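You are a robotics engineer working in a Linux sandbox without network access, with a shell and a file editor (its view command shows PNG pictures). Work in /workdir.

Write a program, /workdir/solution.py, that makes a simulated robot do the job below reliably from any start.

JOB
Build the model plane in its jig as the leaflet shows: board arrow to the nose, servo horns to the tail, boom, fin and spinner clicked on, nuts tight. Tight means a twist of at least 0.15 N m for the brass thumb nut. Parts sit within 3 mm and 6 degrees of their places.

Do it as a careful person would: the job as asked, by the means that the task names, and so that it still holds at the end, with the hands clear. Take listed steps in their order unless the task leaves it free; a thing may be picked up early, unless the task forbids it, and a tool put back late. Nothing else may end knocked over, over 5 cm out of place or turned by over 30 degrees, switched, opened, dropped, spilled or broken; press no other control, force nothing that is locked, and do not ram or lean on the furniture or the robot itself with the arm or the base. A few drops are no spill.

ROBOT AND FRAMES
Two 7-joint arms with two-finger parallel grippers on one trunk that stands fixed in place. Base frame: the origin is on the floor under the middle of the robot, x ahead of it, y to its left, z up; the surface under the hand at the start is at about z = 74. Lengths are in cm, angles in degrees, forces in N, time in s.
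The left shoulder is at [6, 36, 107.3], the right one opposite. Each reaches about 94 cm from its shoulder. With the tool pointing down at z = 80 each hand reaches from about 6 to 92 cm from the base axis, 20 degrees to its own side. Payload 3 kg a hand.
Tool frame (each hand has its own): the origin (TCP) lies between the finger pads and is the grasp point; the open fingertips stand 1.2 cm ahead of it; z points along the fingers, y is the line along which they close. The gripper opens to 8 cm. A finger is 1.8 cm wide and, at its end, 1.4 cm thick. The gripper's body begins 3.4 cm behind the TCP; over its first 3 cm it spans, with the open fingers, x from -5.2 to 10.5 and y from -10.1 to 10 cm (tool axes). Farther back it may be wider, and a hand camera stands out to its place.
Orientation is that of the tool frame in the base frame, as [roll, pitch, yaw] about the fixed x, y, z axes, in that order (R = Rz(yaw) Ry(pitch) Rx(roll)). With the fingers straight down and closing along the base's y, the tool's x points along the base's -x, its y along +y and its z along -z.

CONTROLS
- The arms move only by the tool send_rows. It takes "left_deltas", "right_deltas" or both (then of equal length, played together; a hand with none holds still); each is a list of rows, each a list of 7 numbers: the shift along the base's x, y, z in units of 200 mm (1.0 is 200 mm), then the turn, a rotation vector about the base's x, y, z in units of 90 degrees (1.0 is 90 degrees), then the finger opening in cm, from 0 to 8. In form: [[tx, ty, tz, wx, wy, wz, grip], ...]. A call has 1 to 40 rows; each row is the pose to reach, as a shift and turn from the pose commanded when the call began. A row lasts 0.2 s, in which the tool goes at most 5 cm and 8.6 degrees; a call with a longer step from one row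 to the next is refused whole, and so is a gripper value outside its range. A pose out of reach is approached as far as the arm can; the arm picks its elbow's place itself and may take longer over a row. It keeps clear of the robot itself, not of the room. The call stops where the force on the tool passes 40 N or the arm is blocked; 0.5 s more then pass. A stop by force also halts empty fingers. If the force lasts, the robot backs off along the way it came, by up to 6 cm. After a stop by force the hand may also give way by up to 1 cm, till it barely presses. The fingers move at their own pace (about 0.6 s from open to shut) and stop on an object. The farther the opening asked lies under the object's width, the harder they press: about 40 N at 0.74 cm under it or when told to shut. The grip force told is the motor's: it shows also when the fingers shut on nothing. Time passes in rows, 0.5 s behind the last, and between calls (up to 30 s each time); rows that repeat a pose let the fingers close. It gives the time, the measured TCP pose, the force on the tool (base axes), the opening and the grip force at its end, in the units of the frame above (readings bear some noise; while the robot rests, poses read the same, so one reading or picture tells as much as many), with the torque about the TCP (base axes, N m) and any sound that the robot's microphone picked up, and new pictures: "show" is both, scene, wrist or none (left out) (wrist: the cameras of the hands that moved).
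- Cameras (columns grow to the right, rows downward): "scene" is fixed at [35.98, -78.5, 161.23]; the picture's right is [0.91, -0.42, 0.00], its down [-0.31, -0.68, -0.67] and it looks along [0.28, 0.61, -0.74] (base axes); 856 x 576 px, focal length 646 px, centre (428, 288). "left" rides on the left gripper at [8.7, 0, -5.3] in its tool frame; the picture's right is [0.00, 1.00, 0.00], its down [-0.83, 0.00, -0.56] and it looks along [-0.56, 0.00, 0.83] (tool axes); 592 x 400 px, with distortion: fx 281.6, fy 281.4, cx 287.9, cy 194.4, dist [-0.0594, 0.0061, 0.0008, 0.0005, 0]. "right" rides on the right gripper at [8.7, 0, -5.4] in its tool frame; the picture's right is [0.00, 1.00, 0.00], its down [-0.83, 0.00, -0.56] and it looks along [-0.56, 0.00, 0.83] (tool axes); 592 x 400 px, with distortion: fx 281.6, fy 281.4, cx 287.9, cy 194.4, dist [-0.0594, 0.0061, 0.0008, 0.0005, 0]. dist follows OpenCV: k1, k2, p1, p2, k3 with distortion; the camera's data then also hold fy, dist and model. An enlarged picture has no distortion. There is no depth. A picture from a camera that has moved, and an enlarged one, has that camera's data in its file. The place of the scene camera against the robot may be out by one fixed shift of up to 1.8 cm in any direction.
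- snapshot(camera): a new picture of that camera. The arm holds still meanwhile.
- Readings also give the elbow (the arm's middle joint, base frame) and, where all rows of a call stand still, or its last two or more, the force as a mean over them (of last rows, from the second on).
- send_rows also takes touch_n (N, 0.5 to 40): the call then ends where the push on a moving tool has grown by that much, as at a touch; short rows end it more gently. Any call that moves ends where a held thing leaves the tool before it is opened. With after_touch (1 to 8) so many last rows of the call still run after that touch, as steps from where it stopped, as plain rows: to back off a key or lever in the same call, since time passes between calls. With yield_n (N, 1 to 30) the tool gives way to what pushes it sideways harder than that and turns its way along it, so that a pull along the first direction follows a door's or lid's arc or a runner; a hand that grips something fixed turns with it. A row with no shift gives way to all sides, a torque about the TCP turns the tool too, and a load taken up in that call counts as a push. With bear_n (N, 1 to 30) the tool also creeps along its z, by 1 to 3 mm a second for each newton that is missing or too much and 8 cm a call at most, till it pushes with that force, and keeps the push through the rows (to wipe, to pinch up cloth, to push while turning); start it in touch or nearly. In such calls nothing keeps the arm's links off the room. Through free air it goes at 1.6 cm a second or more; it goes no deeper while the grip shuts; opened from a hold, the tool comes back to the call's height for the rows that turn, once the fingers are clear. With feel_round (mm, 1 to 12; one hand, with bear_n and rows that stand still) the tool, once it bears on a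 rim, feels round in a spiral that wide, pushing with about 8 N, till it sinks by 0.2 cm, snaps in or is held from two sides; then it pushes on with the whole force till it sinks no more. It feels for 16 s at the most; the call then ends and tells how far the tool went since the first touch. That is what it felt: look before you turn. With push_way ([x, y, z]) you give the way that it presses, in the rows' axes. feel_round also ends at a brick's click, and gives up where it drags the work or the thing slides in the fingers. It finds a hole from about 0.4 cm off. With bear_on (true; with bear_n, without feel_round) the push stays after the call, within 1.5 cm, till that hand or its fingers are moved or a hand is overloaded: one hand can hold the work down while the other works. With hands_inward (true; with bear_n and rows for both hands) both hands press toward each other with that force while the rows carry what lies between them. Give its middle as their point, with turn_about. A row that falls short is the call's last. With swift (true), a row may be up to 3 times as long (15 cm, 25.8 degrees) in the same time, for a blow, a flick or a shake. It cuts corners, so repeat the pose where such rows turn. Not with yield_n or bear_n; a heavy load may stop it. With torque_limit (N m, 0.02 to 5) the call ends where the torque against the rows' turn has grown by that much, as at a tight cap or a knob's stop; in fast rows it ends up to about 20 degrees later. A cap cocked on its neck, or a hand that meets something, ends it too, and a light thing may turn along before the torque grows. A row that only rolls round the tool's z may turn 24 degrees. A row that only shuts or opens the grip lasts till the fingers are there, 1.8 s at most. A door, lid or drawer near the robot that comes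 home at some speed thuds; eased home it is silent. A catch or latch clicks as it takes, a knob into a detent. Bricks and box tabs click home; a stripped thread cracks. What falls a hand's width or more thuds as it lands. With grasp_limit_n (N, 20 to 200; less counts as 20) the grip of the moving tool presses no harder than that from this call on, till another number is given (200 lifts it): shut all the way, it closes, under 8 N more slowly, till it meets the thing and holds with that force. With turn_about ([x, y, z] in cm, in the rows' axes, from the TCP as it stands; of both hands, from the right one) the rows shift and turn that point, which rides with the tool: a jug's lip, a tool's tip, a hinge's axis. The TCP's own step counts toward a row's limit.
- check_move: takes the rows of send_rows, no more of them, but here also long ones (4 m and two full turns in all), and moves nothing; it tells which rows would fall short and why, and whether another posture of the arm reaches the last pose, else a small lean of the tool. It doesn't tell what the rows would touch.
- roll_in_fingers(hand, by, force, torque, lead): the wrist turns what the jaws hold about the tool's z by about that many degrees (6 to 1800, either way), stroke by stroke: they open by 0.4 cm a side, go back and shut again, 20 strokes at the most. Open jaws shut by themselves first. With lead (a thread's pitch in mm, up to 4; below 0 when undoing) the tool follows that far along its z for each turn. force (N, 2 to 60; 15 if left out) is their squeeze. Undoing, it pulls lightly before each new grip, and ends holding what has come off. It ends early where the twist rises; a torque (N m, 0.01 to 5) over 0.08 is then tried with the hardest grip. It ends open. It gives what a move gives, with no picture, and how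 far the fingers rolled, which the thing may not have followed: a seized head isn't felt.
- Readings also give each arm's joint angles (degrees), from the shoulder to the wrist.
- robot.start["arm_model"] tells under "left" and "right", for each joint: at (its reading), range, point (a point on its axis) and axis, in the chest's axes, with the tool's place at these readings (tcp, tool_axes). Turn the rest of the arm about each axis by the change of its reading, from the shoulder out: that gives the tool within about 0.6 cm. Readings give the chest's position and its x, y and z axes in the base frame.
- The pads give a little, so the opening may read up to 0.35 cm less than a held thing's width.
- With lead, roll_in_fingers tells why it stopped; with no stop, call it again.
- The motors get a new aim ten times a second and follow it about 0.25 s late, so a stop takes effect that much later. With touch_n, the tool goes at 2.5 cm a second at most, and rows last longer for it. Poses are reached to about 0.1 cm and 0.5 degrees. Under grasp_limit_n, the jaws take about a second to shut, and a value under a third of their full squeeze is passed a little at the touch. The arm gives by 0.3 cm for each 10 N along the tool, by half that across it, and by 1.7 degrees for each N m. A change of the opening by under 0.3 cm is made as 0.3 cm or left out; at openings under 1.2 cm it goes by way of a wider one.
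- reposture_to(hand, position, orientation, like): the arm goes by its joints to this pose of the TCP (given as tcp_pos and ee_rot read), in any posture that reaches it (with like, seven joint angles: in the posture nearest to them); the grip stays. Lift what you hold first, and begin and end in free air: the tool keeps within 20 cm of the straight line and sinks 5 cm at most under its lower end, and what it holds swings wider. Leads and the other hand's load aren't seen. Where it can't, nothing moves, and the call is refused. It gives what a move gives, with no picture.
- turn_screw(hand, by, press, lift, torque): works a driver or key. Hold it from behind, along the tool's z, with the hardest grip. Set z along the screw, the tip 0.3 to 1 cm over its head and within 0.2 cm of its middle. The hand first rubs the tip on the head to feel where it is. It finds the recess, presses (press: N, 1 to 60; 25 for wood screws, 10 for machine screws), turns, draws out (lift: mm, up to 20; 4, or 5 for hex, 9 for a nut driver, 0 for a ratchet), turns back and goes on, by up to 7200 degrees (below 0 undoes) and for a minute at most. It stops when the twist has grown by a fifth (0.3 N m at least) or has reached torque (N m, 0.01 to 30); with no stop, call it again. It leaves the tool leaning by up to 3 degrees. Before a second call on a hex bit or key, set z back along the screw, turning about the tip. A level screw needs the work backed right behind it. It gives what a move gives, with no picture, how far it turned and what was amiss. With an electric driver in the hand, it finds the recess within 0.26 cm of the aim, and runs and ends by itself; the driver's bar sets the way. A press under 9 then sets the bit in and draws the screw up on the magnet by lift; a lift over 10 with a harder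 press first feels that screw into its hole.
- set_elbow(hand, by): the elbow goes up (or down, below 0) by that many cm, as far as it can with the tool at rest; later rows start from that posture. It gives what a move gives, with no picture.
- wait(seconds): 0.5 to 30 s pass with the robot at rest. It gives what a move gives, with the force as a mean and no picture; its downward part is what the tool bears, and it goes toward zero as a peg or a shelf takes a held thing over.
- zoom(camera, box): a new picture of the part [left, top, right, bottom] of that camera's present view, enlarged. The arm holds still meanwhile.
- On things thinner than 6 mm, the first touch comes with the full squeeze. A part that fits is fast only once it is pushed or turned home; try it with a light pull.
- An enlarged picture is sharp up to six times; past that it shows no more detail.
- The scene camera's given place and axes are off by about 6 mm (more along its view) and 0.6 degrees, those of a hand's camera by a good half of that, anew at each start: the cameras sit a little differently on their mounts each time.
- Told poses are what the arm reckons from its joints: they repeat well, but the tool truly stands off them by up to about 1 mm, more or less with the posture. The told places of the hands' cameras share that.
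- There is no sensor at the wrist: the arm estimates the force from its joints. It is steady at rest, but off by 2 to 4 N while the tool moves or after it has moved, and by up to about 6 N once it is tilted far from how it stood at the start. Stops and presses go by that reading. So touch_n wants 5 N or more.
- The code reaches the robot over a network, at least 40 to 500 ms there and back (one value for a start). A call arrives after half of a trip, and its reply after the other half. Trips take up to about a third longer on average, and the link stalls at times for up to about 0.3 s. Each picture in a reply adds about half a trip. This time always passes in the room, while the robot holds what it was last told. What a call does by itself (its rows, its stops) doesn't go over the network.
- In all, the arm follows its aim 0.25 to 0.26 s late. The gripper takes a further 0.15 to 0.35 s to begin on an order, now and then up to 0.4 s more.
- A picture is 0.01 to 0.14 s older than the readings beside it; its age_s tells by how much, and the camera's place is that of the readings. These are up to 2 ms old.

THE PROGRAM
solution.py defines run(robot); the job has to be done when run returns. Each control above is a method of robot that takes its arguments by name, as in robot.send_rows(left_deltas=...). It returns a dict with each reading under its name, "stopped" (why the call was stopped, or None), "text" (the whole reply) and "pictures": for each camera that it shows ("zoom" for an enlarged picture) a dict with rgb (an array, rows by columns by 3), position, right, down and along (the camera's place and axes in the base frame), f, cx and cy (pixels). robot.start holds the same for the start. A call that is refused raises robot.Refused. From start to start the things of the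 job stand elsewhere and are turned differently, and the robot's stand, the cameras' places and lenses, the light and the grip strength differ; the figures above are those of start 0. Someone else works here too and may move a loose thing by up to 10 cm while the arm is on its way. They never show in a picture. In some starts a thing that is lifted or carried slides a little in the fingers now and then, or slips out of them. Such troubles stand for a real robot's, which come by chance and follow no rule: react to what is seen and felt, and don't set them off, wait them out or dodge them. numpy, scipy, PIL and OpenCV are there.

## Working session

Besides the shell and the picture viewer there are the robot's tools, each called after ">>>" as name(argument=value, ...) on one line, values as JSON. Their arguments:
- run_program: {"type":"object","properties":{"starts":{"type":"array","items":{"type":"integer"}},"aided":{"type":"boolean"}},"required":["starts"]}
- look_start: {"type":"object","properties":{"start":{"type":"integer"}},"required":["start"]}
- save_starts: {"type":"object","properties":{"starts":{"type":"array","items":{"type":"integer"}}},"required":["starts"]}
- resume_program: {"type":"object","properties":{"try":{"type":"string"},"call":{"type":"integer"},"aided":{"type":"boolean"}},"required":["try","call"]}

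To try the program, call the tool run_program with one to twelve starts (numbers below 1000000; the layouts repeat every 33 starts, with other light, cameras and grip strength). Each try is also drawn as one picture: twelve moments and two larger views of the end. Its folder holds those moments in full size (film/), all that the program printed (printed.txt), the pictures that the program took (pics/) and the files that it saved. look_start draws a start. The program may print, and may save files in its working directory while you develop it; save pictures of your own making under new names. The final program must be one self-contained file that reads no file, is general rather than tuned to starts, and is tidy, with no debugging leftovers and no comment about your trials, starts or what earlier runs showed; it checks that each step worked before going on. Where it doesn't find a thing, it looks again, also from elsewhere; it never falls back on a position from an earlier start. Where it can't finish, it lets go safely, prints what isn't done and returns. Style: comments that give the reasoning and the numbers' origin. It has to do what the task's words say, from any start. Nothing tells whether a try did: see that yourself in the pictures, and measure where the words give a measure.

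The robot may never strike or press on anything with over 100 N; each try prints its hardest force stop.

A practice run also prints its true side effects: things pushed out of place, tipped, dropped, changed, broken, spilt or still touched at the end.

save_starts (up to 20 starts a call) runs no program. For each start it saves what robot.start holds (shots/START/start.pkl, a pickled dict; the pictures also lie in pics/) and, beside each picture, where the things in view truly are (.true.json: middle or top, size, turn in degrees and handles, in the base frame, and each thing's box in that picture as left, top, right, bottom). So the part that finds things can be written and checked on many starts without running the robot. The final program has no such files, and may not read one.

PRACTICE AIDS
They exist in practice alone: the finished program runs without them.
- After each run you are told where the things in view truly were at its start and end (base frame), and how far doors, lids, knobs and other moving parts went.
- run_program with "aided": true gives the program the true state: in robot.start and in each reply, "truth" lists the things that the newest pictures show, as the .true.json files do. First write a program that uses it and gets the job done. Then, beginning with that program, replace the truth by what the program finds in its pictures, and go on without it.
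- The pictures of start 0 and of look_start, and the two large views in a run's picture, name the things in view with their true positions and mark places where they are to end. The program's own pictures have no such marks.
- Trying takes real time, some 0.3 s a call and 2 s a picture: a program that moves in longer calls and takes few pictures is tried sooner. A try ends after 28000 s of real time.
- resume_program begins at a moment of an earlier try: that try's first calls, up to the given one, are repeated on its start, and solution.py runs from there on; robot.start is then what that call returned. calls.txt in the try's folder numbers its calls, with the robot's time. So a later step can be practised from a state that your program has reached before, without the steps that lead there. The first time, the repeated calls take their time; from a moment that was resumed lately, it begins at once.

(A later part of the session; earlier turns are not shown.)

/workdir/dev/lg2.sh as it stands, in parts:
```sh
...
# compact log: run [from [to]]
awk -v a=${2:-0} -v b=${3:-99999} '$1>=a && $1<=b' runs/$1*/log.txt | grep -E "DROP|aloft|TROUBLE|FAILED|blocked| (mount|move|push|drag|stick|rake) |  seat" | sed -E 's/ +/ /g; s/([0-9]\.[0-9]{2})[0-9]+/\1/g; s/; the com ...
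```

>>> run_program(starts=[138,141,142,143,144,145,146,147,149,150,152,165])

```text
start 138: the program ran to its end; ended at 1703 s after 790 calls; force stops 1, the hardest at 40 N; side effects: none; picture: runs/043_start138/film.png
truly, at the start (base frame, cm): yellow battery middle [69.9, 36.7, 75.1], turned -68.0 degrees; purple receiver middle [68.9, 45.6, 74.9], turned -104.0 degrees; tail servo middle [32.1, 35.6, 75.8], turned 120.0 degrees; tail servo middle [62.7, 47.3, 75.8], turned -137.0 degrees; blue spacer middle [82.5, 9.9, 74.6], turned -148.0 degrees; blue spacer middle [48.8, 44.5, 74.6], turned 14.0 degrees; blue spacer middle [49.6, 48.9, 74.6], turned 140.0 degrees; blue spacer middle [39.6, 22.8, 74.6], turned 45.0 degrees; controller board middle [73.0, -26.1, 74.5], turned 41.0 degrees; cardboard tailplane middle [55.4, 44.4, 74.6], turned -2.0 degrees; green-tipped wing middle [33.1, -30.1, 75.5], turned -46.0 degrees; red-tipped wing middle [75.0, -13.1, 75.5], turned -109.0 degrees; wing bridge middle [74.6, 9.5, 74.4], turned -140.0 degrees; red motor middle [59.8, -19.8, 76.7], turned -170.0 degrees; small propeller middle [92.7, 40.6, 74.5], turned -104.0 degrees; tail boom middle [77.1, 27.1, 75.0], turned -88.0 degrees
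truly, at the end (base frame, cm): yellow battery middle [62.0, -7.7, 82.0], turned -90.0 degrees; purple receiver middle [61.9, 11.9, 81.8], turned 90.0 degrees; tail servo middle [63.6, 7.6, 82.7], turned -90.0 degrees; tail servo middle [60.3, 7.6, 82.7], turned -90.0 degrees; blue spacer middle [60.2, -0.3, 81.5], turned 73.0 degrees; blue spacer middle [63.8, -0.3, 81.5], turned -4.0 degrees; controller board middle [62.0, 1.5, 82.7], turned -90.0 degrees; cardboard tailplane middle [61.9, 30.3, 83.4], turned -90.0 degrees; green-tipped wing middle [50.2, 0.5, 82.9], turned -90.0 degrees; red-tipped wing middle [73.8, 0.5, 82.9], turned -89.0 degrees; wing bridge middle [62.0, -2.5, 84.8], turned 90.0 degrees; red motor middle [62.1, -14.2, 82.8], turned 0.0 degrees; small propeller middle [62.1, -15.4, 82.7], turned -10.0 degrees; tail boom middle [61.9, 23.6, 83.3], turned -90.0 degrees; cardboard fin middle [61.9, 30.7, 88.0], turned -90.0 degrees; brass thumb nut middle [67.5, -2.5, 85.8], turned 49.0 degrees
thumb nut: it has slipped out of the fingers
REFUSED reposture_to it found no way there; nothing moved
REFUSED reposture_to it found no way there; nothing moved
red-tipped wing: it isn't where it was
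green-tipped wing: it isn't where it was
The plane is built.
788 calls, sim 1702 s, real 2285 s

start 141: the program ran to its end; ended at 988 s after 326 calls; force stops 0; side effects: none; picture: runs/043_start141/film.png
truly, at the start (base frame, cm): yellow battery middle [63.0, 29.5, 75.1], turned 153.0 degrees; purple receiver middle [78.9, 29.7, 74.9], turned -35.0 degrees; tail servo middle [59.2, 40.3, 75.8], turned -163.0 degrees; tail servo middle [82.2, 3.7, 75.8], turned -173.0 degrees; blue spacer middle [55.0, -0.9, 74.6], turned 81.0 degrees; blue spacer middle [68.3, 24.4, 74.6], turned 58.0 degrees; blue spacer middle [52.2, 17.9, 74.6], turned -42.0 degrees; blue spacer middle [86.5, -5.2, 74.6], turned -120.0 degrees; controller board middle [66.6, -40.8, 74.5], turned 84.0 degrees; cardboard tailplane middle [35.7, 17.4, 74.6], turned -70.0 degrees; green-tipped wing middle [56.1, -26.0, 75.5], turned 98.0 degrees; red-tipped wing middle [78.2, -25.0, 75.5], turned 145.0 degrees; wing bridge middle [74.8, 16.2, 74.4], turned 4.0 degrees; red motor middle [55.9, -14.6, 76.7], turned -77.0 degrees; small propeller middle [71.9, 41.8, 74.5], turned 35.0 degrees; tail boom middle [91.5, 28.1, 75.0], turned -97.0 degrees
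truly, at the end (base frame, cm): yellow battery middle [67.1, -17.7, 82.0], turned 90.0 degrees; purple receiver middle [67.1, 1.9, 81.8], turned -90.0 degrees; tail servo middle [68.8, -2.4, 82.7], turned -90.0 degrees; tail servo middle [65.3, -2.3, 82.7], turned -90.0 degrees; blue spacer middle [55.0, -0.9, 74.6], turned 81.0 degrees; blue spacer middle [68.3, 24.4, 74.6], turned 58.0 degrees; blue spacer middle [52.2, 17.9, 74.6], turned -42.0 degrees; blue spacer middle [84.7, 4.0, 74.6], turned -87.0 degrees; controller board middle [66.6, -40.8, 74.5], turned 84.0 degrees; cardboard tailplane middle [35.7, 17.4, 74.6], turned -70.0 degrees; green-tipped wing middle [56.1, -26.0, 75.5], turned 98.0 degrees; red-tipped wing middle [78.2, -25.0, 75.5], turned 145.0 degrees; wing bridge middle [74.8, 16.2, 74.4], turned 4.0 degrees; red motor middle [55.9, -14.6, 76.7], turned -77.0 degrees; small propeller middle [71.9, 41.8, 74.5], turned 35.0 degrees; tail boom middle [91.5, 28.1, 75.0], turned -97.0 degrees
spacer: the hand touched something 1.5 cm early
spacer: the hand touched something 0.5 cm early
spacer: the hand touched something 2.3 cm early
spacer: stopped in row 3 (left hand): the arm was blocked (forearm on something outside); the commanded pose is now the measured one
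spacer: the hand touched something 2.7 cm early
spacer: stopped in row 3 (left hand): the arm was blocked; the commanded pose is now the measured one
spacer: the hand touched something 1.6 cm early
spacer: the hand touched something 1.8 cm early
spacer: the hand touched something 0.4 cm early
spacer: the hand touched something 0.8 cm early
spacer: the hand touched something 1.6 cm early
spacer: the hand touched something 3.6 cm early
spacer: the hand touched something 3.3 cm early
The job can't be finished: the spacer gave trouble time after time.
Not mounted: spacer, spacer, spacer, spacer, board, boom, tailplane, fin, red-tipped wing, green-tipped wing, bridge, thumb nut, thumb nut, motor, propeller, spinner.
326 calls, sim 988 s, real 1558 s

start 142: the program ran to its end; ended at 1710 s after 703 calls; force stops 0; side effects: none; picture: runs/043_start142/film.png
truly, at the start (base frame, cm): yellow battery middle [53.4, 15.1, 75.1], turned 100.0 degrees; purple receiver middle [65.7, 48.4, 74.9], turned -114.0 degrees; tail servo middle [59.7, 41.9, 75.8], turned 88.0 degrees; tail servo middle [66.9, 22.2, 75.8], turned 139.0 degrees; blue spacer middle [55.6, 9.5, 74.6], turned -102.0 degrees; blue spacer middle [39.9, 4.8, 74.6], turned -90.0 degrees; blue spacer middle [56.9, 35.2, 74.6], turned 141.0 degrees; blue spacer middle [56.6, -16.3, 74.6], turned 47.0 degrees; controller board middle [61.3, -23.3, 74.5], turned -173.0 degrees; cardboard tailplane middle [74.0, 58.7, 74.6], turned -115.0 degrees; green-tipped wing middle [33.7, -6.5, 75.5], turned -152.0 degrees; red-tipped wing middle [75.7, -26.5, 75.5], turned -142.0 degrees; wing bridge middle [73.2, 19.7, 74.4], turned -170.0 degrees; red motor middle [51.3, -14.4, 76.7],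 turned -30.0 degrees; small propeller middle [79.0, 40.1, 74.5], turned 24.0 degrees; tail boom middle [39.9, 27.8, 75.0], turned 101.0 degrees
truly, at the end (base frame, cm): yellow battery middle [62.0, -7.7, 82.0], turned 90.0 degrees; purple receiver middle [62.0, 12.0, 81.8], turned 90.0 degrees; tail servo middle [63.7, 7.6, 82.7], turned -90.0 degrees; tail servo middle [60.3, 7.6, 82.7], turned -90.0 degrees; blue spacer middle [63.8, -0.2, 81.5], turned -29.0 degrees; controller board middle [62.0, 1.5, 82.7], turned -90.0 degrees; cardboard tailplane middle [62.0, 30.3, 83.4], turned -90.0 degrees; green-tipped wing middle [50.3, 0.5, 82.9], turned -90.0 degrees; red-tipped wing middle [73.8, 0.6, 82.9], turned -89.0 degrees; wing bridge middle [62.1, -2.4, 84.8], turned 90.0 degrees; red motor middle [62.1, -14.2, 82.8], turned -180.0 degrees; small propeller middle [62.1, -15.4, 82.7], turned -15.0 degrees; tail boom middle [62.0, 23.6, 83.3], turned -90.0 degrees; cardboard fin middle [62.0, 30.7, 88.0], turned -90.0 degrees; brass thumb nut middle [67.5, -2.5, 85.8], turned -95.0 degrees; brass thumb nut middle [56.5, -2.5, 85.8], turned 58.0 degrees
REFUSED reposture_to it found no way there; nothing moved
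The plane is built.
702 calls, sim 1709 s, real 2064 s

start 143: the program ran to its end; ended at 1578 s after 750 calls; force stops 0; side effects: none; picture: runs/043_start143/film.png
truly, at the start (base frame, cm): yellow battery middle [63.7, 32.2, 75.1], turned 72.0 degrees; purple receiver middle [53.1, 4.6, 74.9], turned 4.0 degrees; tail servo middle [46.9, 6.1, 75.8], turned 115.0 degrees; tail servo middle [43.9, 25.4, 75.8], turned -178.0 degrees; blue spacer middle [46.6, 13.7, 74.6], turned 103.0 degrees; blue spacer middle [80.8, 5.0, 74.6], turned 156.0 degrees; blue spacer middle [77.2, -0.1, 74.6], turned 4.0 degrees; blue spacer middle [45.5, -27.0, 74.6], turned -64.0 degrees; controller board middle [75.6, -18.3, 74.5], turned 45.0 degrees; cardboard tailplane middle [49.8, 46.7, 74.6], turned 111.0 degrees; green-tipped wing middle [45.6, -41.5, 75.5], turned -69.0 degrees; red-tipped wing middle [77.1, -36.9, 75.5], turned -16.0 degrees; wing bridge middle [91.0, 25.2, 74.4], turned 0.0 degrees; red motor middle [40.7, -2.7, 76.7], turned 160.0 degrees; small propeller middle [79.9, 18.2, 74.5], turned 98.0 degrees; tail boom middle [69.6, 18.7, 75.9], turned -87.0 degrees
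truly, at the end (base frame, cm): yellow battery middle [62.1, -17.7, 82.0], turned 90.0 degrees; purple receiver middle [62.0, 1.9, 81.8], turned -90.0 degrees; tail servo middle [63.7, -2.4, 82.7], turned -90.0 degrees; tail servo middle [60.4, -2.4, 82.7], turned -90.0 degrees; controller board middle [62.0, -8.5, 82.7], turned -90.0 degrees; cardboard tailplane middle [62.1, 20.3, 83.4], turned -90.0 degrees; green-tipped wing middle [50.2, -9.4, 82.9], turned -91.0 degrees; red-tipped wing middle [73.9, -9.5, 82.9], turned -89.0 degrees; wing bridge middle [62.1, -12.5, 84.8], turned -89.0 degrees; red motor middle [62.1, -24.2, 82.8], turned -180.0 degrees; small propeller middle [62.1, -25.4, 82.7], turned -3.0 degrees; tail boom middle [62.0, 13.6, 83.3], turned -90.0 degrees; cardboard fin middle [62.1, 20.7, 88.0], turned -91.0 degrees; brass thumb nut middle [67.5, -12.5, 85.8], turned 158.0 degrees; brass thumb nut middle [56.5, -12.5, 85.8], turned 49.0 degrees; white spinner middle [62.1, -27.4, 82.8], turned -2.0 degrees
bridge: it has moved a little
bridge: it has moved a little
bridge: it has moved a little
tailplane: it has slipped out of the fingers
bridge: it isn't where it was
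thumb nut: it has slipped out of the fingers
thumb nut: it has moved a little
thumb nut: it has moved a little
thumb nut: it has moved a little
thumb nut: it has moved a little
The plane is built.
750 calls, sim 1578 s, real 1864 s

start 144: the program ran to its end; ended at 1484 s after 654 calls; force stops 0; side effects: none; picture: runs/043_start144/film.png
truly, at the start (base frame, cm): yellow battery middle [91.5, 29.6, 75.1], turned -59.0 degrees; purple receiver middle [77.6, 19.5, 74.9], turned 157.0 degrees; tail servo middle [54.2, 18.8, 75.8], turned 7.0 degrees; tail servo middle [77.3, 48.1, 75.8], turned -11.0 degrees; blue spacer middle [38.7, 42.6, 74.6], turned 3.0 degrees; blue spacer middle [52.1, 22.9, 74.6], turned -170.0 degrees; blue spacer middle [48.8, 20.2, 74.6], turned -11.0 degrees; blue spacer middle [54.3, 29.3, 74.6], turned -136.0 degrees; controller board middle [76.0, -14.6, 74.5], turned 9.0 degrees; cardboard tailplane middle [57.1, 52.2, 74.6], turned -174.0 degrees; green-tipped wing middle [42.0, -12.9, 75.5], turned -79.0 degrees; red-tipped wing middle [56.3, -29.0, 75.5], turned 118.0 degrees; wing bridge middle [81.2, 34.9, 74.4], turned -26.0 degrees; red motor middle [38.0, -0.7, 76.7], turned 70.0 degrees; small propeller middle [80.3, 65.6, 74.5], turned 83.0 degrees; tail boom middle [69.0, 23.2, 75.0], turned -101.0 degrees
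truly, at the end (base frame, cm): yellow battery middle [62.0, 2.3, 82.0], turned -90.0 degrees; purple receiver middle [62.0, 21.9, 81.8], turned 90.0 degrees; tail servo middle [60.4, 17.6, 82.7], turned -90.0 degrees; tail servo middle [63.7, 17.6, 82.7], turned -90.0 degrees; blue spacer middle [63.8, 9.7, 81.5], turned -78.0 degrees; blue spacer middle [60.2, 9.8, 81.5], turned -126.0 degrees; controller board middle [62.0, 11.5, 82.7], turned -90.0 degrees; cardboard tailplane middle [62.0, 40.3, 83.4], turned -90.0 degrees; green-tipped wing middle [50.2, 10.6, 82.9], turned -91.0 degrees; red-tipped wing middle [73.8, 10.5, 82.9], turned -90.0 degrees; wing bridge middle [62.0, 7.5, 84.8], turned -91.0 degrees; red motor middle [61.9, -4.3, 82.8], turned 179.0 degrees; small propeller middle [61.9, -5.4, 82.7], turned 12.0 degrees; tail boom middle [62.0, 33.6, 83.3], turned -90.0 degrees; cardboard fin middle [62.0, 40.7, 88.0], turned -89.0 degrees; brass thumb nut middle [56.5, 7.5, 85.8], turned -155.0 degrees
The plane is built.
654 calls, sim 1484 s, real 1720 s

start 145: the program ran to its end; ended at 1545 s after 722 calls; force stops 0; side effects: none; picture: runs/043_start145/film.png
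truly, at the start (base frame, cm): yellow battery middle [70.7, 56.7, 75.1], turned -163.0 degrees; purple receiver middle [74.8, 49.5, 74.9], turned -58.0 degrees; tail servo middle [50.2, 20.4, 75.8], turned 0.0 degrees; tail servo middle [76.1, 21.0, 75.8], turned -25.0 degrees; blue spacer middle [56.9, 22.9, 74.6], turned -165.0 degrees; blue spacer middle [56.6, 12.6, 74.6], turned -13.0 degrees; blue spacer middle [60.3, -6.9, 74.6], turned -62.0 degrees; blue spacer middle [59.8, 18.0, 74.6], turned 170.0 degrees; controller board middle [65.0, -43.0, 74.5], turned -117.0 degrees; cardboard tailplane middle [71.7, 39.4, 74.6], turned 86.0 degrees; green-tipped wing middle [54.3, -21.8, 75.5], turned -99.0 degrees; red-tipped wing middle [43.1, -0.4, 75.5], turned 24.0 degrees; wing bridge middle [82.4, 26.6, 74.4], turned 100.0 degrees; red motor middle [77.5, 5.8, 76.7], turned -81.0 degrees; small propeller middle [91.3, 41.9, 74.5], turned 121.0 degrees; tail boom middle [82.2, -5.9, 75.0], turned 47.0 degrees
truly, at the end (base frame, cm): yellow battery middle [67.0, -7.7, 82.0], turned -90.0 degrees; purple receiver middle [67.1, 11.9, 81.8], turned -90.0 degrees; tail servo middle [68.7, 7.6, 82.7], turned -90.0 degrees; tail servo middle [65.4, 7.6, 82.7], turned -90.0 degrees; blue spacer middle [68.8, -0.3, 81.5], turned -82.0 degrees; controller board middle [67.0, 1.5, 82.7], turned -90.0 degrees; cardboard tailplane middle [67.1, 30.4, 83.4], turned -90.0 degrees; green-tipped wing middle [55.2, 0.5, 82.9], turned -91.0 degrees; red-tipped wing middle [78.8, 0.4, 82.9], turned -90.0 degrees; wing bridge middle [67.1, -2.5, 84.8], turned 90.0 degrees; red motor middle [67.1, -14.3, 82.8], turned 89.0 degrees; small propeller middle [67.0, -15.4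, 82.7], turned 173.0 degrees; tail boom middle [67.1, 23.6, 83.3], turned -90.0 degrees; cardboard fin middle [67.1, 30.7, 88.0], turned -90.0 degrees; brass thumb nut middle [72.5, -2.5, 85.8], turned -114.0 degrees; brass thumb nut middle [61.5, -2.5, 85.8], turned -176.0 degrees
thumb nut: it has slipped out of the fingers
thumb nut: it has slipped out of the fingers
REFUSED reposture_to it found no way there; nothing moved
The plane is built.
721 calls, sim 1545 s, real 1842 s

start 146: the program ran to its end; ended at 1463 s after 718 calls; force stops 0; side effects: none; picture: runs/043_start146/film.png
truly, at the start (base frame, cm): yellow battery middle [30.7, 20.8, 75.1], turned -92.0 degrees; purple receiver middle [48.2, 21.9, 74.9], turned -58.0 degrees; tail servo middle [58.7, 44.2, 75.8], turned -160.0 degrees; tail servo middle [56.4, 26.9, 75.8], turned 36.0 degrees; blue spacer middle [73.0, 46.9, 74.6], turned -82.0 degrees; blue spacer middle [38.1, 18.0, 74.6], turned -8.0 degrees; blue spacer middle [44.6, 46.8, 74.6], turned -166.0 degrees; blue spacer middle [50.7, 27.6, 74.6], turned 170.0 degrees; controller board middle [58.4, -46.0, 74.5], turned 98.0 degrees; cardboard tailplane middle [57.1, 37.2, 74.6], turned 96.0 degrees; green-tipped wing middle [33.9, -1.1, 75.5], turned -145.0 degrees; red-tipped wing middle [63.8, -27.2, 75.5], turned -59.0 degrees; wing bridge middle [79.8, 23.1, 74.4], turned -142.0 degrees; red motor middle [82.1, -2.0, 76.7], turned -133.0 degrees; small propeller middle [87.2, 39.0, 74.5], turned 105.0 degrees; tail boom middle [70.4, 14.1, 75.0], turned 96.0 degrees
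truly, at the end (base frame, cm): yellow battery middle [62.0, -7.7, 82.0], turned -90.0 degrees; purple receiver middle [62.0, 11.9, 81.8], turned -90.0 degrees; tail servo middle [63.7, 7.6, 82.7], turned -90.0 degrees; tail servo middle [60.3, 7.6, 82.7], turned -90.0 degrees; blue spacer middle [60.2, -0.3, 81.5], turned -169.0 degrees; blue spacer middle [63.8, -0.3, 81.5], turned 134.0 degrees; controller board middle [62.0, 1.5, 82.7], turned -90.0 degrees; cardboard tailplane middle [62.0, 30.3, 83.4], turned -90.0 degrees; green-tipped wing middle [50.1, 0.5, 82.9], turned -91.0 degrees; red-tipped wing middle [73.8, 0.4, 82.9], turned -90.0 degrees; wing bridge middle [62.0, -2.4, 84.8], turned 90.0 degrees; red motor middle [61.9, -14.3, 82.8], turned 179.0 degrees; small propeller middle [61.9, -15.4, 82.7], turned 173.0 degrees; tail boom middle [62.0, 23.6, 83.3], turned -90.0 degrees; cardboard fin middle [62.0, 30.7, 88.0], turned -90.0 degrees; brass thumb nut middle [56.5, -2.5, 85.8], turned 75.0 degrees
spacer: it isn't where it was
REFUSED reposture_to it found no way there; nothing moved
The plane is built.
717 calls, sim 1463 s, real 1923 s

start 147: the program ran to its end; ended at 1476 s after 647 calls; force stops 0; side effects: none; picture: runs/043_start147/film.png
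truly, at the start (base frame, cm): yellow battery middle [69.4, 32.0, 75.1], turned 25.0 degrees; purple receiver middle [40.9, 29.2, 74.9], turned 97.0 degrees; tail servo middle [61.8, 21.6, 75.8], turned -110.0 degrees; tail servo middle [85.3, 30.9, 75.8], turned 15.0 degrees; blue spacer middle [46.5, 2.8, 74.6], turned 13.0 degrees; blue spacer middle [81.4, -8.3, 74.6], turned 170.0 degrees; blue spacer middle [56.6, 6.5, 74.6], turned 33.0 degrees; blue spacer middle [52.9, 13.8, 74.6], turned 25.0 degrees; controller board middle [78.7, -25.3, 74.5], turned -27.0 degrees; cardboard tailplane middle [46.7, 20.8, 74.6], turned 101.0 degrees; green-tipped wing middle [52.3, -38.2, 75.5], turned -92.0 degrees; red-tipped wing middle [73.8, -44.1, 75.5], turned -72.0 degrees; wing bridge middle [79.9, 5.6, 74.4], turned -5.0 degrees; red motor middle [50.5, -56.4, 76.7], turned 35.0 degrees; small propeller middle [92.1, 19.5, 74.5], turned -39.0 degrees; tail boom middle [70.6, 2.1, 75.0], turned -95.0 degrees
truly, at the end (base frame, cm): yellow battery middle [62.0, -22.7, 82.0], turned 90.0 degrees; purple receiver middle [62.0, -3.1, 81.8], turned 90.0 degrees; tail servo middle [63.7, -7.4, 82.7], turned -90.0 degrees; tail servo middle [60.3, -7.4, 82.7], turned -90.0 degrees; blue spacer middle [63.8, -15.3, 81.5], turned 142.0 degrees; blue spacer middle [60.2, -15.3, 81.5], turned -8.0 degrees; controller board middle [62.0, -13.5, 82.7], turned -90.0 degrees; cardboard tailplane middle [62.0, 15.4, 83.4], turned -90.0 degrees; green-tipped wing middle [50.2, -14.5, 82.9], turned -91.0 degrees; red-tipped wing middle [73.8, -14.5, 82.9], turned -90.0 degrees; wing bridge middle [62.0, -17.5, 84.8], turned 89.0 degrees; red motor middle [61.9, -29.3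, 82.8], turned 180.0 degrees; small propeller middle [61.9, -30.5, 82.7], turned -6.0 degrees; tail boom middle [62.1, 8.6, 83.3], turned -90.0 degrees; cardboard fin middle [62.1, 15.7, 88.0], turned -89.0 degrees; brass thumb nut middle [67.5, -17.5, 85.8], turned 52.0 degrees
REFUSED reposture_to it found no way there; nothing moved
The plane is built.
646 calls, sim 1476 s, real 1741 s

start 149: the program ran to its end; ended at 1338 s after 681 calls; force stops 0; side effects: none; picture: runs/043_start149/film.png
truly, at the start (base frame, cm): yellow battery middle [60.1, 51.6, 75.1], turned -114.0 degrees; purple receiver middle [58.6, 28.1, 74.9], turned -151.0 degrees; tail servo middle [81.0, 51.6, 75.8], turned -136.0 degrees; tail servo middle [85.6, 12.5, 75.8], turned -62.0 degrees; blue spacer middle [57.2, 21.9, 74.6], turned -25.0 degrees; blue spacer middle [45.6, 12.0, 74.6], turned 137.0 degrees; blue spacer middle [58.1, 4.8, 74.6], turned 42.0 degrees; blue spacer middle [61.1, 3.4, 74.6], turned 2.0 degrees; controller board middle [56.9, -49.1, 74.5], turned 158.0 degrees; cardboard tailplane middle [48.1, 24.4, 74.6], turned 22.0 degrees; green-tipped wing middle [56.1, -25.6, 75.5], turned -85.0 degrees; red-tipped wing middle [78.9, -29.9, 75.5], turned -52.0 degrees; wing bridge middle [81.6, -12.2, 74.4], turned 71.0 degrees; red motor middle [85.9, 5.5, 76.7], turned -34.0 degrees; small propeller middle [86.4, 36.8, 74.5], turned -162.0 degrees; tail boom middle [68.7, 36.3, 75.0], turned -82.0 degrees
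truly, at the end (base frame, cm): yellow battery middle [67.0, -12.7, 82.0], turned 90.0 degrees; purple receiver middle [67.1, 7.0, 81.8], turned 90.0 degrees; tail servo middle [68.8, 2.6, 82.7], turned -90.0 degrees; tail servo middle [65.3, 2.6, 82.7], turned -90.0 degrees; blue spacer middle [68.8, -5.3, 81.5], turned -8.0 degrees; controller board middle [67.0, -3.4, 82.7], turned -91.0 degrees; cardboard tailplane middle [67.0, 25.4, 83.4], turned -90.0 degrees; green-tipped wing middle [55.2, -4.5, 82.9], turned -90.0 degrees; red-tipped wing middle [78.9, -4.6, 82.9], turned -90.0 degrees; wing bridge middle [67.1, -7.4, 84.8], turned -90.0 degrees; red motor middle [67.1, -19.2, 82.8], turned 180.0 degrees; small propeller middle [67.1, -20.4, 82.7], turned 169.0 degrees; tail boom middle [67.0, 18.6, 83.3], turned -90.0 degrees; cardboard fin middle [67.0, 25.7, 88.0], turned -90.0 degrees; brass thumb nut middle [72.5, -7.5, 85.8], turned 112.0 degrees; brass thumb nut middle [61.5, -7.5, 85.8], turned 89.0 degrees
motor: it has moved a little
REFUSED reposture_to it found no way there; nothing moved
The plane is built.
680 calls, sim 1338 s, real 1841 s

start 150: the program ran to its end; ended at 552 s after 313 calls; force stops 0; side effects: none; picture: runs/043_start150/film.png
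truly, at the start (base frame, cm): yellow battery middle [83.1, 44.8, 75.1], turned 179.0 degrees; purple receiver middle [72.9, -0.7, 74.9], turned -57.0 degrees; tail servo middle [32.9, 21.9, 75.8], turned 101.0 degrees; tail servo middle [73.6, 24.1, 75.8], turned -65.0 degrees; blue spacer middle [79.2, 22.7, 74.6], turned -160.0 degrees; blue spacer middle [54.4, 24.9, 74.6], turned 177.0 degrees; blue spacer middle [58.7, 40.2, 74.6], turned -115.0 degrees; blue spacer middle [83.2, -9.5, 74.6], turned 87.0 degrees; controller board middle [78.4, -49.2, 74.5], turned 62.0 degrees; cardboard tailplane middle [41.9, 14.3, 74.6], turned 13.0 degrees; green-tipped wing middle [43.0, -28.2, 75.5], turned -129.0 degrees; red-tipped wing middle [65.3, -30.9, 75.5], turned 98.0 degrees; wing bridge middle [76.4, 9.8, 74.4], turned -5.0 degrees; red motor middle [44.7, -15.6, 76.7], turned 104.0 degrees; small propeller middle [68.6, 35.6, 74.5], turned -89.0 degrees; tail boom middle [81.7, 10.3, 75.0], turned -90.0 degrees
truly, at the end (base frame, cm): yellow battery middle [83.1, 44.8, 75.1], turned 179.0 degrees; purple receiver middle [48.4, 1.6, 74.9], turned 60.0 degrees; tail servo middle [63.7, -2.5, 82.7], turned -90.0 degrees; tail servo middle [60.3, -2.4, 82.7], turned -89.0 degrees; blue spacer middle [79.2, 22.7, 74.6], turned -160.0 degrees; blue spacer middle [83.2, -9.5, 74.6], turned 87.0 degrees; controller board middle [78.4, -49.2, 74.5], turned 62.0 degrees; cardboard tailplane middle [41.9, 14.3, 74.6], turned 13.0 degrees; green-tipped wing middle [43.0, -28.2, 75.5], turned -129.0 degrees; red-tipped wing middle [65.3, -30.9, 75.5], turned 98.0 degrees; wing bridge middle [30.9, -12.6, 74.4], turned 20.0 degrees; red motor middle [44.7, -15.6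, 76.7], turned 104.0 degrees; small propeller middle [68.6, 35.6, 74.5], turned -89.0 degrees; tail boom middle [81.7, 10.3, 75.0], turned -90.0 degrees; cardboard fin middle [63.6, -46.1, 74.6], turned -25.0 degrees; brass thumb nut middle [30.7, 0.5, 74.6], turned 11.0 degrees
receiver: it isn't where it was
receiver: it isn't where it was
The job can't be finished: the receiver gave trouble time after time.
Not mounted: receiver, battery, spacer, spacer, spacer, spacer, board, boom, tailplane, fin, red-tipped wing, green-tipped wing, bridge, thumb nut, thumb nut, motor, propeller, spinner.
313 calls, sim 552 s, real 647 s

start 152: the program ran to its end; ended at 1500 s after 725 calls; force stops 0; side effects: none; picture: runs/043_start152/film.png
truly, at the start (base frame, cm): yellow battery middle [79.2, 48.6, 75.1], turned 64.0 degrees; purple receiver middle [73.4, 16.6, 74.9], turned -84.0 degrees; tail servo middle [68.8, 48.6, 75.8], turned -59.0 degrees; tail servo middle [47.2, 50.2, 75.8], turned -128.0 degrees; blue spacer middle [45.1, -12.0, 74.6], turned 89.0 degrees; blue spacer middle [63.4, 47.0, 74.6], turned -17.0 degrees; blue spacer middle [75.4, 10.4, 74.6], turned -122.0 degrees; controller board middle [41.6, -31.1, 74.5], turned -110.0 degrees; cardboard tailplane middle [42.2, 10.7, 74.6], turned -137.0 degrees; green-tipped wing middle [61.3, -45.8, 75.5], turned -63.0 degrees; red-tipped wing middle [71.8, -28.6, 75.5], turned 66.0 degrees; wing bridge middle [68.9, 32.9, 74.4], turned 36.0 degrees; red motor middle [46.8, -20.7, 76.7], turned 81.0 degrees; small propeller middle [81.2, 33.6, 74.5], turned -116.0 degrees; tail boom middle [80.7, 3.3, 75.0], turned 91.0 degrees; cardboard fin middle [73.6, -16.8, 74.6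], turned -106.0 degrees
truly, at the end (base frame, cm): yellow battery middle [62.1, -12.7, 82.0], turned 90.0 degrees; purple receiver middle [62.0, 6.9, 81.8], turned -90.0 degrees; tail servo middle [60.4, 2.6, 82.7], turned -90.0 degrees; tail servo middle [63.7, 2.6, 82.7], turned -90.0 degrees; blue spacer middle [63.9, -5.3, 81.5], turned -155.0 degrees; controller board middle [62.1, -3.5, 82.7], turned -90.0 degrees; green-tipped wing middle [50.2, -4.6, 82.9], turned -90.0 degrees; red-tipped wing middle [73.8, -4.5, 82.9], turned -89.0 degrees; wing bridge middle [62.1, -7.5, 84.8], turned 90.0 degrees; red motor middle [62.1, -19.2, 82.8], turned 90.0 degrees; small propeller middle [62.1, -20.4, 82.7], turned 9.0 degrees; tail boom middle [62.0, 18.6, 83.3], turned -90.0 degrees; brass thumb nut middle [56.5, -7.5, 85.8], turned -168.0 degrees; brass thumb nut middle [67.5, -7.5, 85.8], turned -4.0 degrees; white spinner middle [62.1, -22.4, 82.8], turned 0.0 degrees
spinner: it has moved a little
boom: stopped in row 4 (left hand): the arm was blocked; the commanded pose is now the measured one
boom: it isn't where it was
REFUSED reposture_to it found no way there; nothing moved
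REFUSED reposture_to it found no way there; nothing moved
spinner: it has moved a little
The plane is built.
723 calls, sim 1500 s, real 2053 s

start 165: the program ran to its end; ended at 1271 s after 648 calls; force stops 0; side effects: none; picture: runs/043_start165/film.png
truly, at the start (base frame, cm): yellow battery middle [73.1, 44.2, 75.1], turned 67.0 degrees; purple receiver middle [49.3, 9.9, 74.9], turned 133.0 degrees; tail servo middle [44.5, 18.1, 75.8], turned 86.0 degrees; tail servo middle [56.6, 8.2, 75.8], turned -89.0 degrees; blue spacer middle [41.4, 38.0, 74.6], turned 119.0 degrees; blue spacer middle [55.4, 16.9, 74.6], turned -92.0 degrees; blue spacer middle [62.1, 27.9, 74.6], turned -93.0 degrees; blue spacer middle [76.4, 3.4, 74.6], turned 18.0 degrees; controller board middle [71.4, -16.9, 74.5], turned 46.0 degrees; cardboard tailplane middle [51.5, 30.3, 74.6], turned -92.0 degrees; green-tipped wing middle [60.5, -47.7, 75.5], turned 29.0 degrees; red-tipped wing middle [79.5, -40.8, 75.5], turned -157.0 degrees; wing bridge middle [82.0, -24.0, 74.4], turned 7.0 degrees; red motor middle [47.4, -1.9, 76.7], turned 107.0 degrees; small propeller middle [85.0, 30.2, 74.5], turned -151.0 degrees; tail boom middle [67.9, 11.5, 75.9], turned -88.0 degrees
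truly, at the end (base frame, cm): yellow battery middle [62.0, -17.7, 82.0], turned -90.0 degrees; purple receiver middle [62.1, 1.9, 81.8], turned 90.0 degrees; tail servo middle [63.8, -2.4, 82.7], turned -90.0 degrees; tail servo middle [60.4, -2.4, 82.7], turned -90.0 degrees; blue spacer middle [63.8, -10.3, 81.5], turned -156.0 degrees; controller board middle [62.0, -8.5, 82.7], turned -90.0 degrees; cardboard tailplane middle [62.1, 20.3, 83.4], turned -90.0 degrees; green-tipped wing middle [50.2, -9.5, 82.9], turned -91.0 degrees; red-tipped wing middle [73.9, -9.5, 82.9], turned -90.0 degrees; wing bridge middle [62.1, -12.4, 84.8], turned 90.0 degrees; red motor middle [62.1, -24.2, 82.8], turned -90.0 degrees; small propeller middle [62.1, -25.4, 82.7], turned 4.0 degrees; tail boom middle [62.0, 13.6, 83.3], turned -90.0 degrees; cardboard fin middle [62.0, 20.7, 88.0], turned -89.0 degrees; brass thumb nut middle [56.5, -12.5, 85.8], turned 102.0 degrees; brass thumb nut middle [67.5, -12.5, 85.8], turned 23.0 degrees
The plane is built.
648 calls, sim 1271 s, real 1583 s
```

```bash
cd /workdir; awk '$1>=100' runs/043_start141/log.txt | grep -v "merit\|review" | sed -E 's/ +/ /g; s/; the commanded.*//' | cut -c1-150 | head -70
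```

```text
102 sight 0.84/389 [-0. -0.03 0.02] [0.02 0.03 0.02]
103 shut gap 2.92 of 3.00 44.1
110 hold 0.89 0.87/637 [0.07 0.15 0.02] [0.01 0.36 0.12] [0.08 0.15 0.02] [0.03 0.37 0.12]
110 base 0.89/501 [0.11 0. 0.02] [0.12 0.09 0.08] [0.03 0.07 0.05]
112 in left -0.01 of 0.80 [0.4 2.1 1.2] False
116 base 0.67/808 [0.09 0. 0.02] [ 0.26 0.05 -0.05] [0.02 0.08 0.07]
116 seat 0.92/763 [0.07 0.04 0.02] [ 0.39 -0.13 -0.03]
116 pushes [(np.float64(7.7), np.float64(0.39)), (np.float64(7.6), np.float64(0.38)), (np.float64(7.6), np.float64(0.38)), (np.float64(7.4), np.float6
116 spacer push r c1.9 [ 0 -1 0] [-154.1 23.7 -0.6 4. 0.5 -0.4 10. ]
120 sight 0.71/308 [-0.09 0.04 0.02] [ 0.03 -0.01 -2.76]
123 pushed [-0.02 0.02 -0.01]
132 pushes [(np.float64(10.3), np.float64(0.56)), (np.float64(8.8), np.float64(0.56)), (np.float64(8.7), np.float64(0.54)), (np.float64(8.6), np.float
132 spacer push l c1.5 [ 0 -1 0] [-158. 34.5 -2.6 4. 0.2 -0.1 7.7]
136 sight 0.70/214 [0.02 0.05 0. ] [-0. 0. 3.84]
138 TROUBLE the hand touched something 1.5 cm early
145 pushes [(np.float64(10.2), np.float64(0.55)), (np.float64(10.2), np.float64(0.56)), (np.float64(10.1), np.float64(0.56)), (np.float64(10.1), np.fl
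145 spacer push l c1.4 [ 0 -1 0] [-166.1 28.8 -0.5 3.7 0.2 -0. 9.9]
148 sight 0.73/213 [-0.03 -0.02 0. ] [-0. 0.01 0.12]
150 TROUBLE the hand touched something 0.5 cm early
158 pushes [(np.float64(10.4), np.float64(0.56)), (np.float64(10.2), np.float64(0.56)), (np.float64(10.1), np.float64(0.55)), (np.float64(9.8), np.flo
158 spacer push l c1.9 [ 0 -1 0] [-173.6 35.7 -4.5 2.9 0.2 -0. 13.9]
162 sight 0.75/210 [ 0.02 0. -0. ] [-0. -0. 0.]
164 TROUBLE the hand touched something 2.3 cm early
173 pushes [(np.float64(10.4), np.float64(0.56)), (np.float64(10.1), np.float64(0.56)), (np.float64(9.9), np.float64(0.56)), (np.float64(9.0), np.floa
173 spacer push l c2.8 [ 0 -1 0] [-170.7 40.1 16.5 -0.3 0.4 0.1 12.1]
177 sight 0.72/216 [ 0. -0. -0.] [ 0. 0.01 -0.04]
178 TROUBLE stopped in row 3 (left hand): the arm was blocked (forearm on something outside)
179 pushes [(np.float64(10.5), np.float64(0.56)), (np.float64(10.4), np.float64(0.56)), (np.float64(10.3), np.float64(0.56)), (np.float64(10.3), np.fl
179 spacer push l c1.3 [ 0 -1 0] [-151.6 34.5 0.9 3.9 0.2 0. 6.9]
184 sight 0.70/213 [-0.01 -0.01 0.01] [-0. -0. -0.06]
186 TROUBLE the hand touched something 2.7 cm early
194 pushes [(np.float64(10.4), np.float64(0.56)), (np.float64(10.1), np.float64(0.56)), (np.float64(10.1), np.float64(0.59)), (np.float64(9.4), 0.6), 
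194 spacer push l c2.8 [ 0 -1 0] [-173.3 36.9 16.4 -0.2 0.3 0.1 14. ]
198 sight 0.78/215 [-0.01 0.01 0. ] [-0. 0. 0.07]
199 TROUBLE stopped in row 3 (left hand): the arm was blocked
200 pushes [(np.float64(10.4), np.float64(0.56)), (np.float64(10.1), np.float64(0.56)), (np.float64(9.4), 0.6), (np.float64(9.3), 0.6), (np.float64(8.
200 spacer push l c2.9 [-1 0 0] [180.3 34.4 -7.1 4. 0.4 -0. 4.6]
204 sight 0.70/215 [ 0.02 -0.01 0. ] [-0. 0.01 -0.02]
206 TROUBLE the hand touched something 1.6 cm early
213 pushes [(np.float64(9.5), 0.6), (np.float64(9.0), np.float64(0.57)), (np.float64(8.1), np.float64(0.49)), (np.float64(7.8), np.float64(0.46)), (np
213 spacer push l c2.6 [-1 0 0] [-176.7 33.1 1.2 3.4 0.3 -0.1 4.7]
216 sight 0.73/243 [-0.02 0.03 0. ] [-0. 0.01 0.01]
218 TROUBLE the hand touched something 1.8 cm early
226 pushes [(np.float64(10.3), np.float64(0.56)), (np.float64(10.3), np.float64(0.55)), (np.float64(10.2), np.float64(0.55)), (np.float64(10.1), np.fl
226 spacer push l c1.2 [0 1 0] [148.4 32.7 6. -2.1 0.3 0. 4.6]
229 sight 0.76/210 [0.03 0.01 0.01] [0. 0. 0.14]
232 pushed [-0.02 -0.03 -0.18]
240 pushes [(np.float64(9.2), np.float64(0.51)), (np.float64(8.9), np.float64(0.45)), (np.float64(8.8), np.float64(0.47)), (np.float64(8.8), np.float6
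240 spacer push r c1.5 [ 0 -1 0] [-150.2 32.4 -1.1 1.9 0.4 -0.2 6.3]
245 sight 0.73/210 [ 0.06 -0.02 -0. ] [-0. 0.01 10. ]
247 TROUBLE the hand touched something 0.4 cm early
257 pushes [(np.float64(10.2), np.float64(0.55)), (np.float64(9.8), np.float64(0.54)), (np.float64(9.6), np.float64(0.5)), (np.float64(9.6), np.float6
257 spacer push r c1.4 [ 0 -1 0] [-142.2 33.1 -3.1 2.1 0.3 -0.1 5.7]
262 sight 0.74/212 [-0.02 -0.02 -0. ] [-0. 0.01 -0.1 ]
264 TROUBLE the hand touched something 0.8 cm early
273 pushes [(np.float64(10.1), np.float64(0.57)), (np.float64(9.9), np.float64(0.54)), (np.float64(9.6), np.float64(0.53)), (np.float64(8.0), np.float
273 spacer push l c1.5 [ 0 -1 0] [-163.2 29.7 1.9 4. 0.3 -0.1 9.6]
275 sight 0.73/214 [0.14 0.04 0.01] [-0. 0.01 0.16]
277 TROUBLE the hand touched something 1.6 cm early
284 pushes [(np.float64(9.7), np.float64(0.51)), (np.float64(9.7), np.float64(0.56)), (np.float64(9.5), np.float64(0.51)), (np.float64(8.5), np.float6
284 spacer push r c2.3 [ 0 -1 0] [-154.5 35.6 12.6 -0.1 0.4 -0.3 7.6]
289 sight 0.73/216 [-0.13 0.01 -0.01] [ 0. 0. -0.12]
291 TROUBLE the hand touched something 3.6 cm early
300 pushes [(np.float64(10.1), np.float64(0.55)), (np.float64(10.0), np.float64(0.54)), (np.float64(9.8), np.float64(0.53)), (np.float64(9.6), np.floa
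300 spacer push r c2.2 [ 0 -1 0] [-154. 34.2 11.7 -0. 0.5 -0.3 7.4]
305 sight 0.74/211 [ 0.01 0.01 -0. ] [-0. 0. -0.04]
307 TROUBLE the hand touched something 3.3 cm early
316 pushes [(np.float64(10.0), np.float64(0.52)), (np.float64(9.5), np.float64(0.5)), (np.float64(8.5), np.float64(0.48)), (np.float64(7.8), np.float6
316 spacer push r c1.3 [ 0 -1 0] [-143.9 25.1 -1.1 4. 0.2 0.4 5.7]
319 sight 0.71/213 [ 0. -0.01 -0. ] [-0. 0. 0.17]
```

```bash
cd /workdir && awk '$1>=70' runs/043_start150/log.txt | grep -v "sight\|review" | sed -E 's/ +/ /g; s/; the commanded.*//' | cut -c1-150 | head -70
```

```text
72 base 0.84/734 [ 0.07 0.02 -0.01] [-0.02 -0.05 -0.07] [0.03 0.06 0.15]
72 seat 0.62/916 [ 0.02 -0.01 -0.09] [-0.27 -0.26 0.17]
72 receiver move l c1.9 w2.2+1.2/0.7 -10>-10 h[ 0. -1.74 1.52]
77 TROUBLE it isn't where it was
83 receiver merit 0.48 0.91/0.46 0.91/0.47 0.89/0.48 0.85/0.47 0.81/0.31 [ 76.98 -2.38 75.29 171.68 89.92 110.27]
83 receiver merit 0.25 0.80/0.40 0.83/0.42 0.77/0.41 0.78/0.32 0.75/0.39 [ 77.02 -4.24 75.89 90. 0.1 -156.68]
83 pushes []
83 receiver blocked by bridge
83 bridge move l c0.5 w2.6+1.2/0.7 -0>-0 h[ 0. -0. 1.39]
93 shut gap 2.48 of 2.60 37.1
99 hold 0.90 0.90/529 [-0.04 0.11 0.02] [ 0.02 -0.14 0.15] [-0.05 0.11 0.02] [ 0.03 -0.14 0.15]
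101 down 0.06814618069896947
103 receiver drag l c8.4 w4.6+0.6/0.6 +14>+14 h[-1.05 0.13 0.52] by [ 0. 13.]
108 TROUBLE it isn't where it was
114 receiver merit 0.46 0.90/0.56 0.88/0.49 0.84/0.56 0.89/0.48 [ 77.54 -3.15 73.98 0.01 0. -63.43]
114 receiver merit 0.24 0.79/0.41 0.77/0.35 0.74/0.42 0.75/0.43 0.74/0.35 [ 77.15 -4.48 75.8 90.08 0.01 -158.96]
114 receiver move r c1.0 w2.2+1.2/0.7 +0>-0 h[0. 0.61 1.4 ]
122 shut gap 2.12 of 2.20 37.3
127 hold 0.85 0.86/162 [-0.03 0.14 0.02] [ 0.17 0.21 -0.1 ] [-0.04 0.15 0.03] [ 0.27 0.27 -0.1 ]
129 down 0.05334870541793611
131 receiver move r c0.1 w2.2+1.2/0.7 +0>-0 h[ 0. -0. 1.4]
139 shut gap 2.12 of 2.20 37.3
142 hold 0.94 0.94/135 [-0.09 0.07 -0.03] [-0.17 0.14 -0.02] [-0.11 0.07 -0.02] [-0.2 0.13 -0.06]
144 down 0.04250405022795675
146 receiver move r c0.1 w2.2+1.2/0.7 +0>-0 h[ 0. -0. 1.4]
154 shut gap 2.12 of 2.20 37.1
157 hold 0.94 0.93/135 [-0.08 0.08 -0.01] [-0.12 0.14 -0.06] [-0.09 0.08 0. ] [-0.1 0.16 -0.12]
159 down 0.03397313571844752
161 receiver move r c0.1 w2.2+1.2/0.7 +0>-0 h[ 0. -0. 1.4]
169 shut gap 2.12 of 2.20 37.2
172 hold 0.94 0.94/138 [-0.09 0.09 -0. ] [-0.07 0.17 -0.01] [-0.11 0.09 0.01] [-0.04 0.16 -0.04]
174 down 0.06184545609809886
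176 receiver move r c0.1 w2.2+1.2/0.7 +0>-0 h[ 0. -0. 1.4]
184 shut gap 2.12 of 2.20 37.6
187 hold 0.94 0.94/138 [-0.09 0.09 -0.02] [-0.14 0.03 -0.07] [-0.1 0.09 -0.01] [-0.14 0.03 -0.1 ]
189 down 0.02929387517289572
191 receiver move r c0.1 w2.2+1.2/0.7 +0>-0 h[ 0. -0. 1.4]
199 shut gap 2.12 of 2.20 37.2
202 hold 0.87 0.87/163 [-0.1 0.12 0.02] [-0.42 0.1 -0.02] [-0.12 0.12 0.03] [-0.41 0.07 -0.15]
204 down 0.041127317545287756
206 receiver move r c0.1 w2.2+1.2/0.7 +0>-0 h[ 0. -0. 1.4]
214 shut gap 2.12 of 2.20 36.9
217 hold 0.93 0.93/136 [-0.05 0.1 -0.02] [-0.07 0.12 -0.11] [-0.06 0.1 -0.01] [-0.03 0.12 -0.15]
219 down 0.038465200566922084
221 receiver move r c0.1 w2.2+1.2/0.7 +0>-0 h[ 0. -0. 1.4]
229 shut gap 2.12 of 2.20 37.1
232 hold 0.94 0.94/133 [-0.08 0.06 0.01] [-0.11 0.03 -0.08] [-0.1 0.06 0.02] [-0.12 0.02 -0.17]
234 down 0.07592651402638914
236 receiver move r c0.1 w2.2+1.2/0.7 +0>-0 h[ 0. -0. 1.4]
244 shut gap 2.12 of 2.20 36.7
247 hold 0.95 0.94/131 [-0.07 0.04 0.01] [-0.04 0.17 -0.01] [-0.09 0.04 0.02] [-0.08 0.14 -0.08]
249 down 0.042843234067765405
251 receiver move r c0.1 w2.2+1.2/0.7 +0>-0 h[ 0. -0. 1.4]
259 shut gap 2.12 of 2.20 37.2
262 hold 0.93 0.93/136 [-0.08 0.09 -0. ] [-0.07 0.11 0.04] [-0.1 0.09 0.01] [-0.12 0.11 -0.2 ]
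264 down 0.05313629523422383
266 receiver move r c0.1 w2.2+1.2/0.7 +0>-0 h[ 0. -0. 1.4]
274 shut gap 2.12 of 2.20 36.8
277 hold 0.95 0.94/133 [-0.08 0.06 -0.02] [-0.11 0.13 -0.05] [-0.1 0.06 -0.01] [-0.08 0.15 -0.13]
279 down 0.01997195276857773
281 receiver move r c0.1 w2.2+1.2/0.7 +0>-0 h[ 0. -0. 1.4]
289 shut gap 2.12 of 2.20 37.1
292 hold 0.94 0.93/138 [-0.09 0.1 -0.05] [-0.06 0.05 -0. ] [-0.1 0.1 -0.04] [-0.07 0.04 -0.02]
294 down 0.05042881846273898
296 receiver move r c0.1 w2.2+1.2/0.7 +0>-0 h[ 0. -0. 1.4]
304 shut gap 2.12 of 2.20 37.1
307 hold 0.93 0.92/134 [-0.08 0.08 -0.01] [ 0.05 0.13 -0.1 ] [-0.1 0.08 0. ] [ 0.07 0.13 -0.23]
309 down 0.06196970727863702
```

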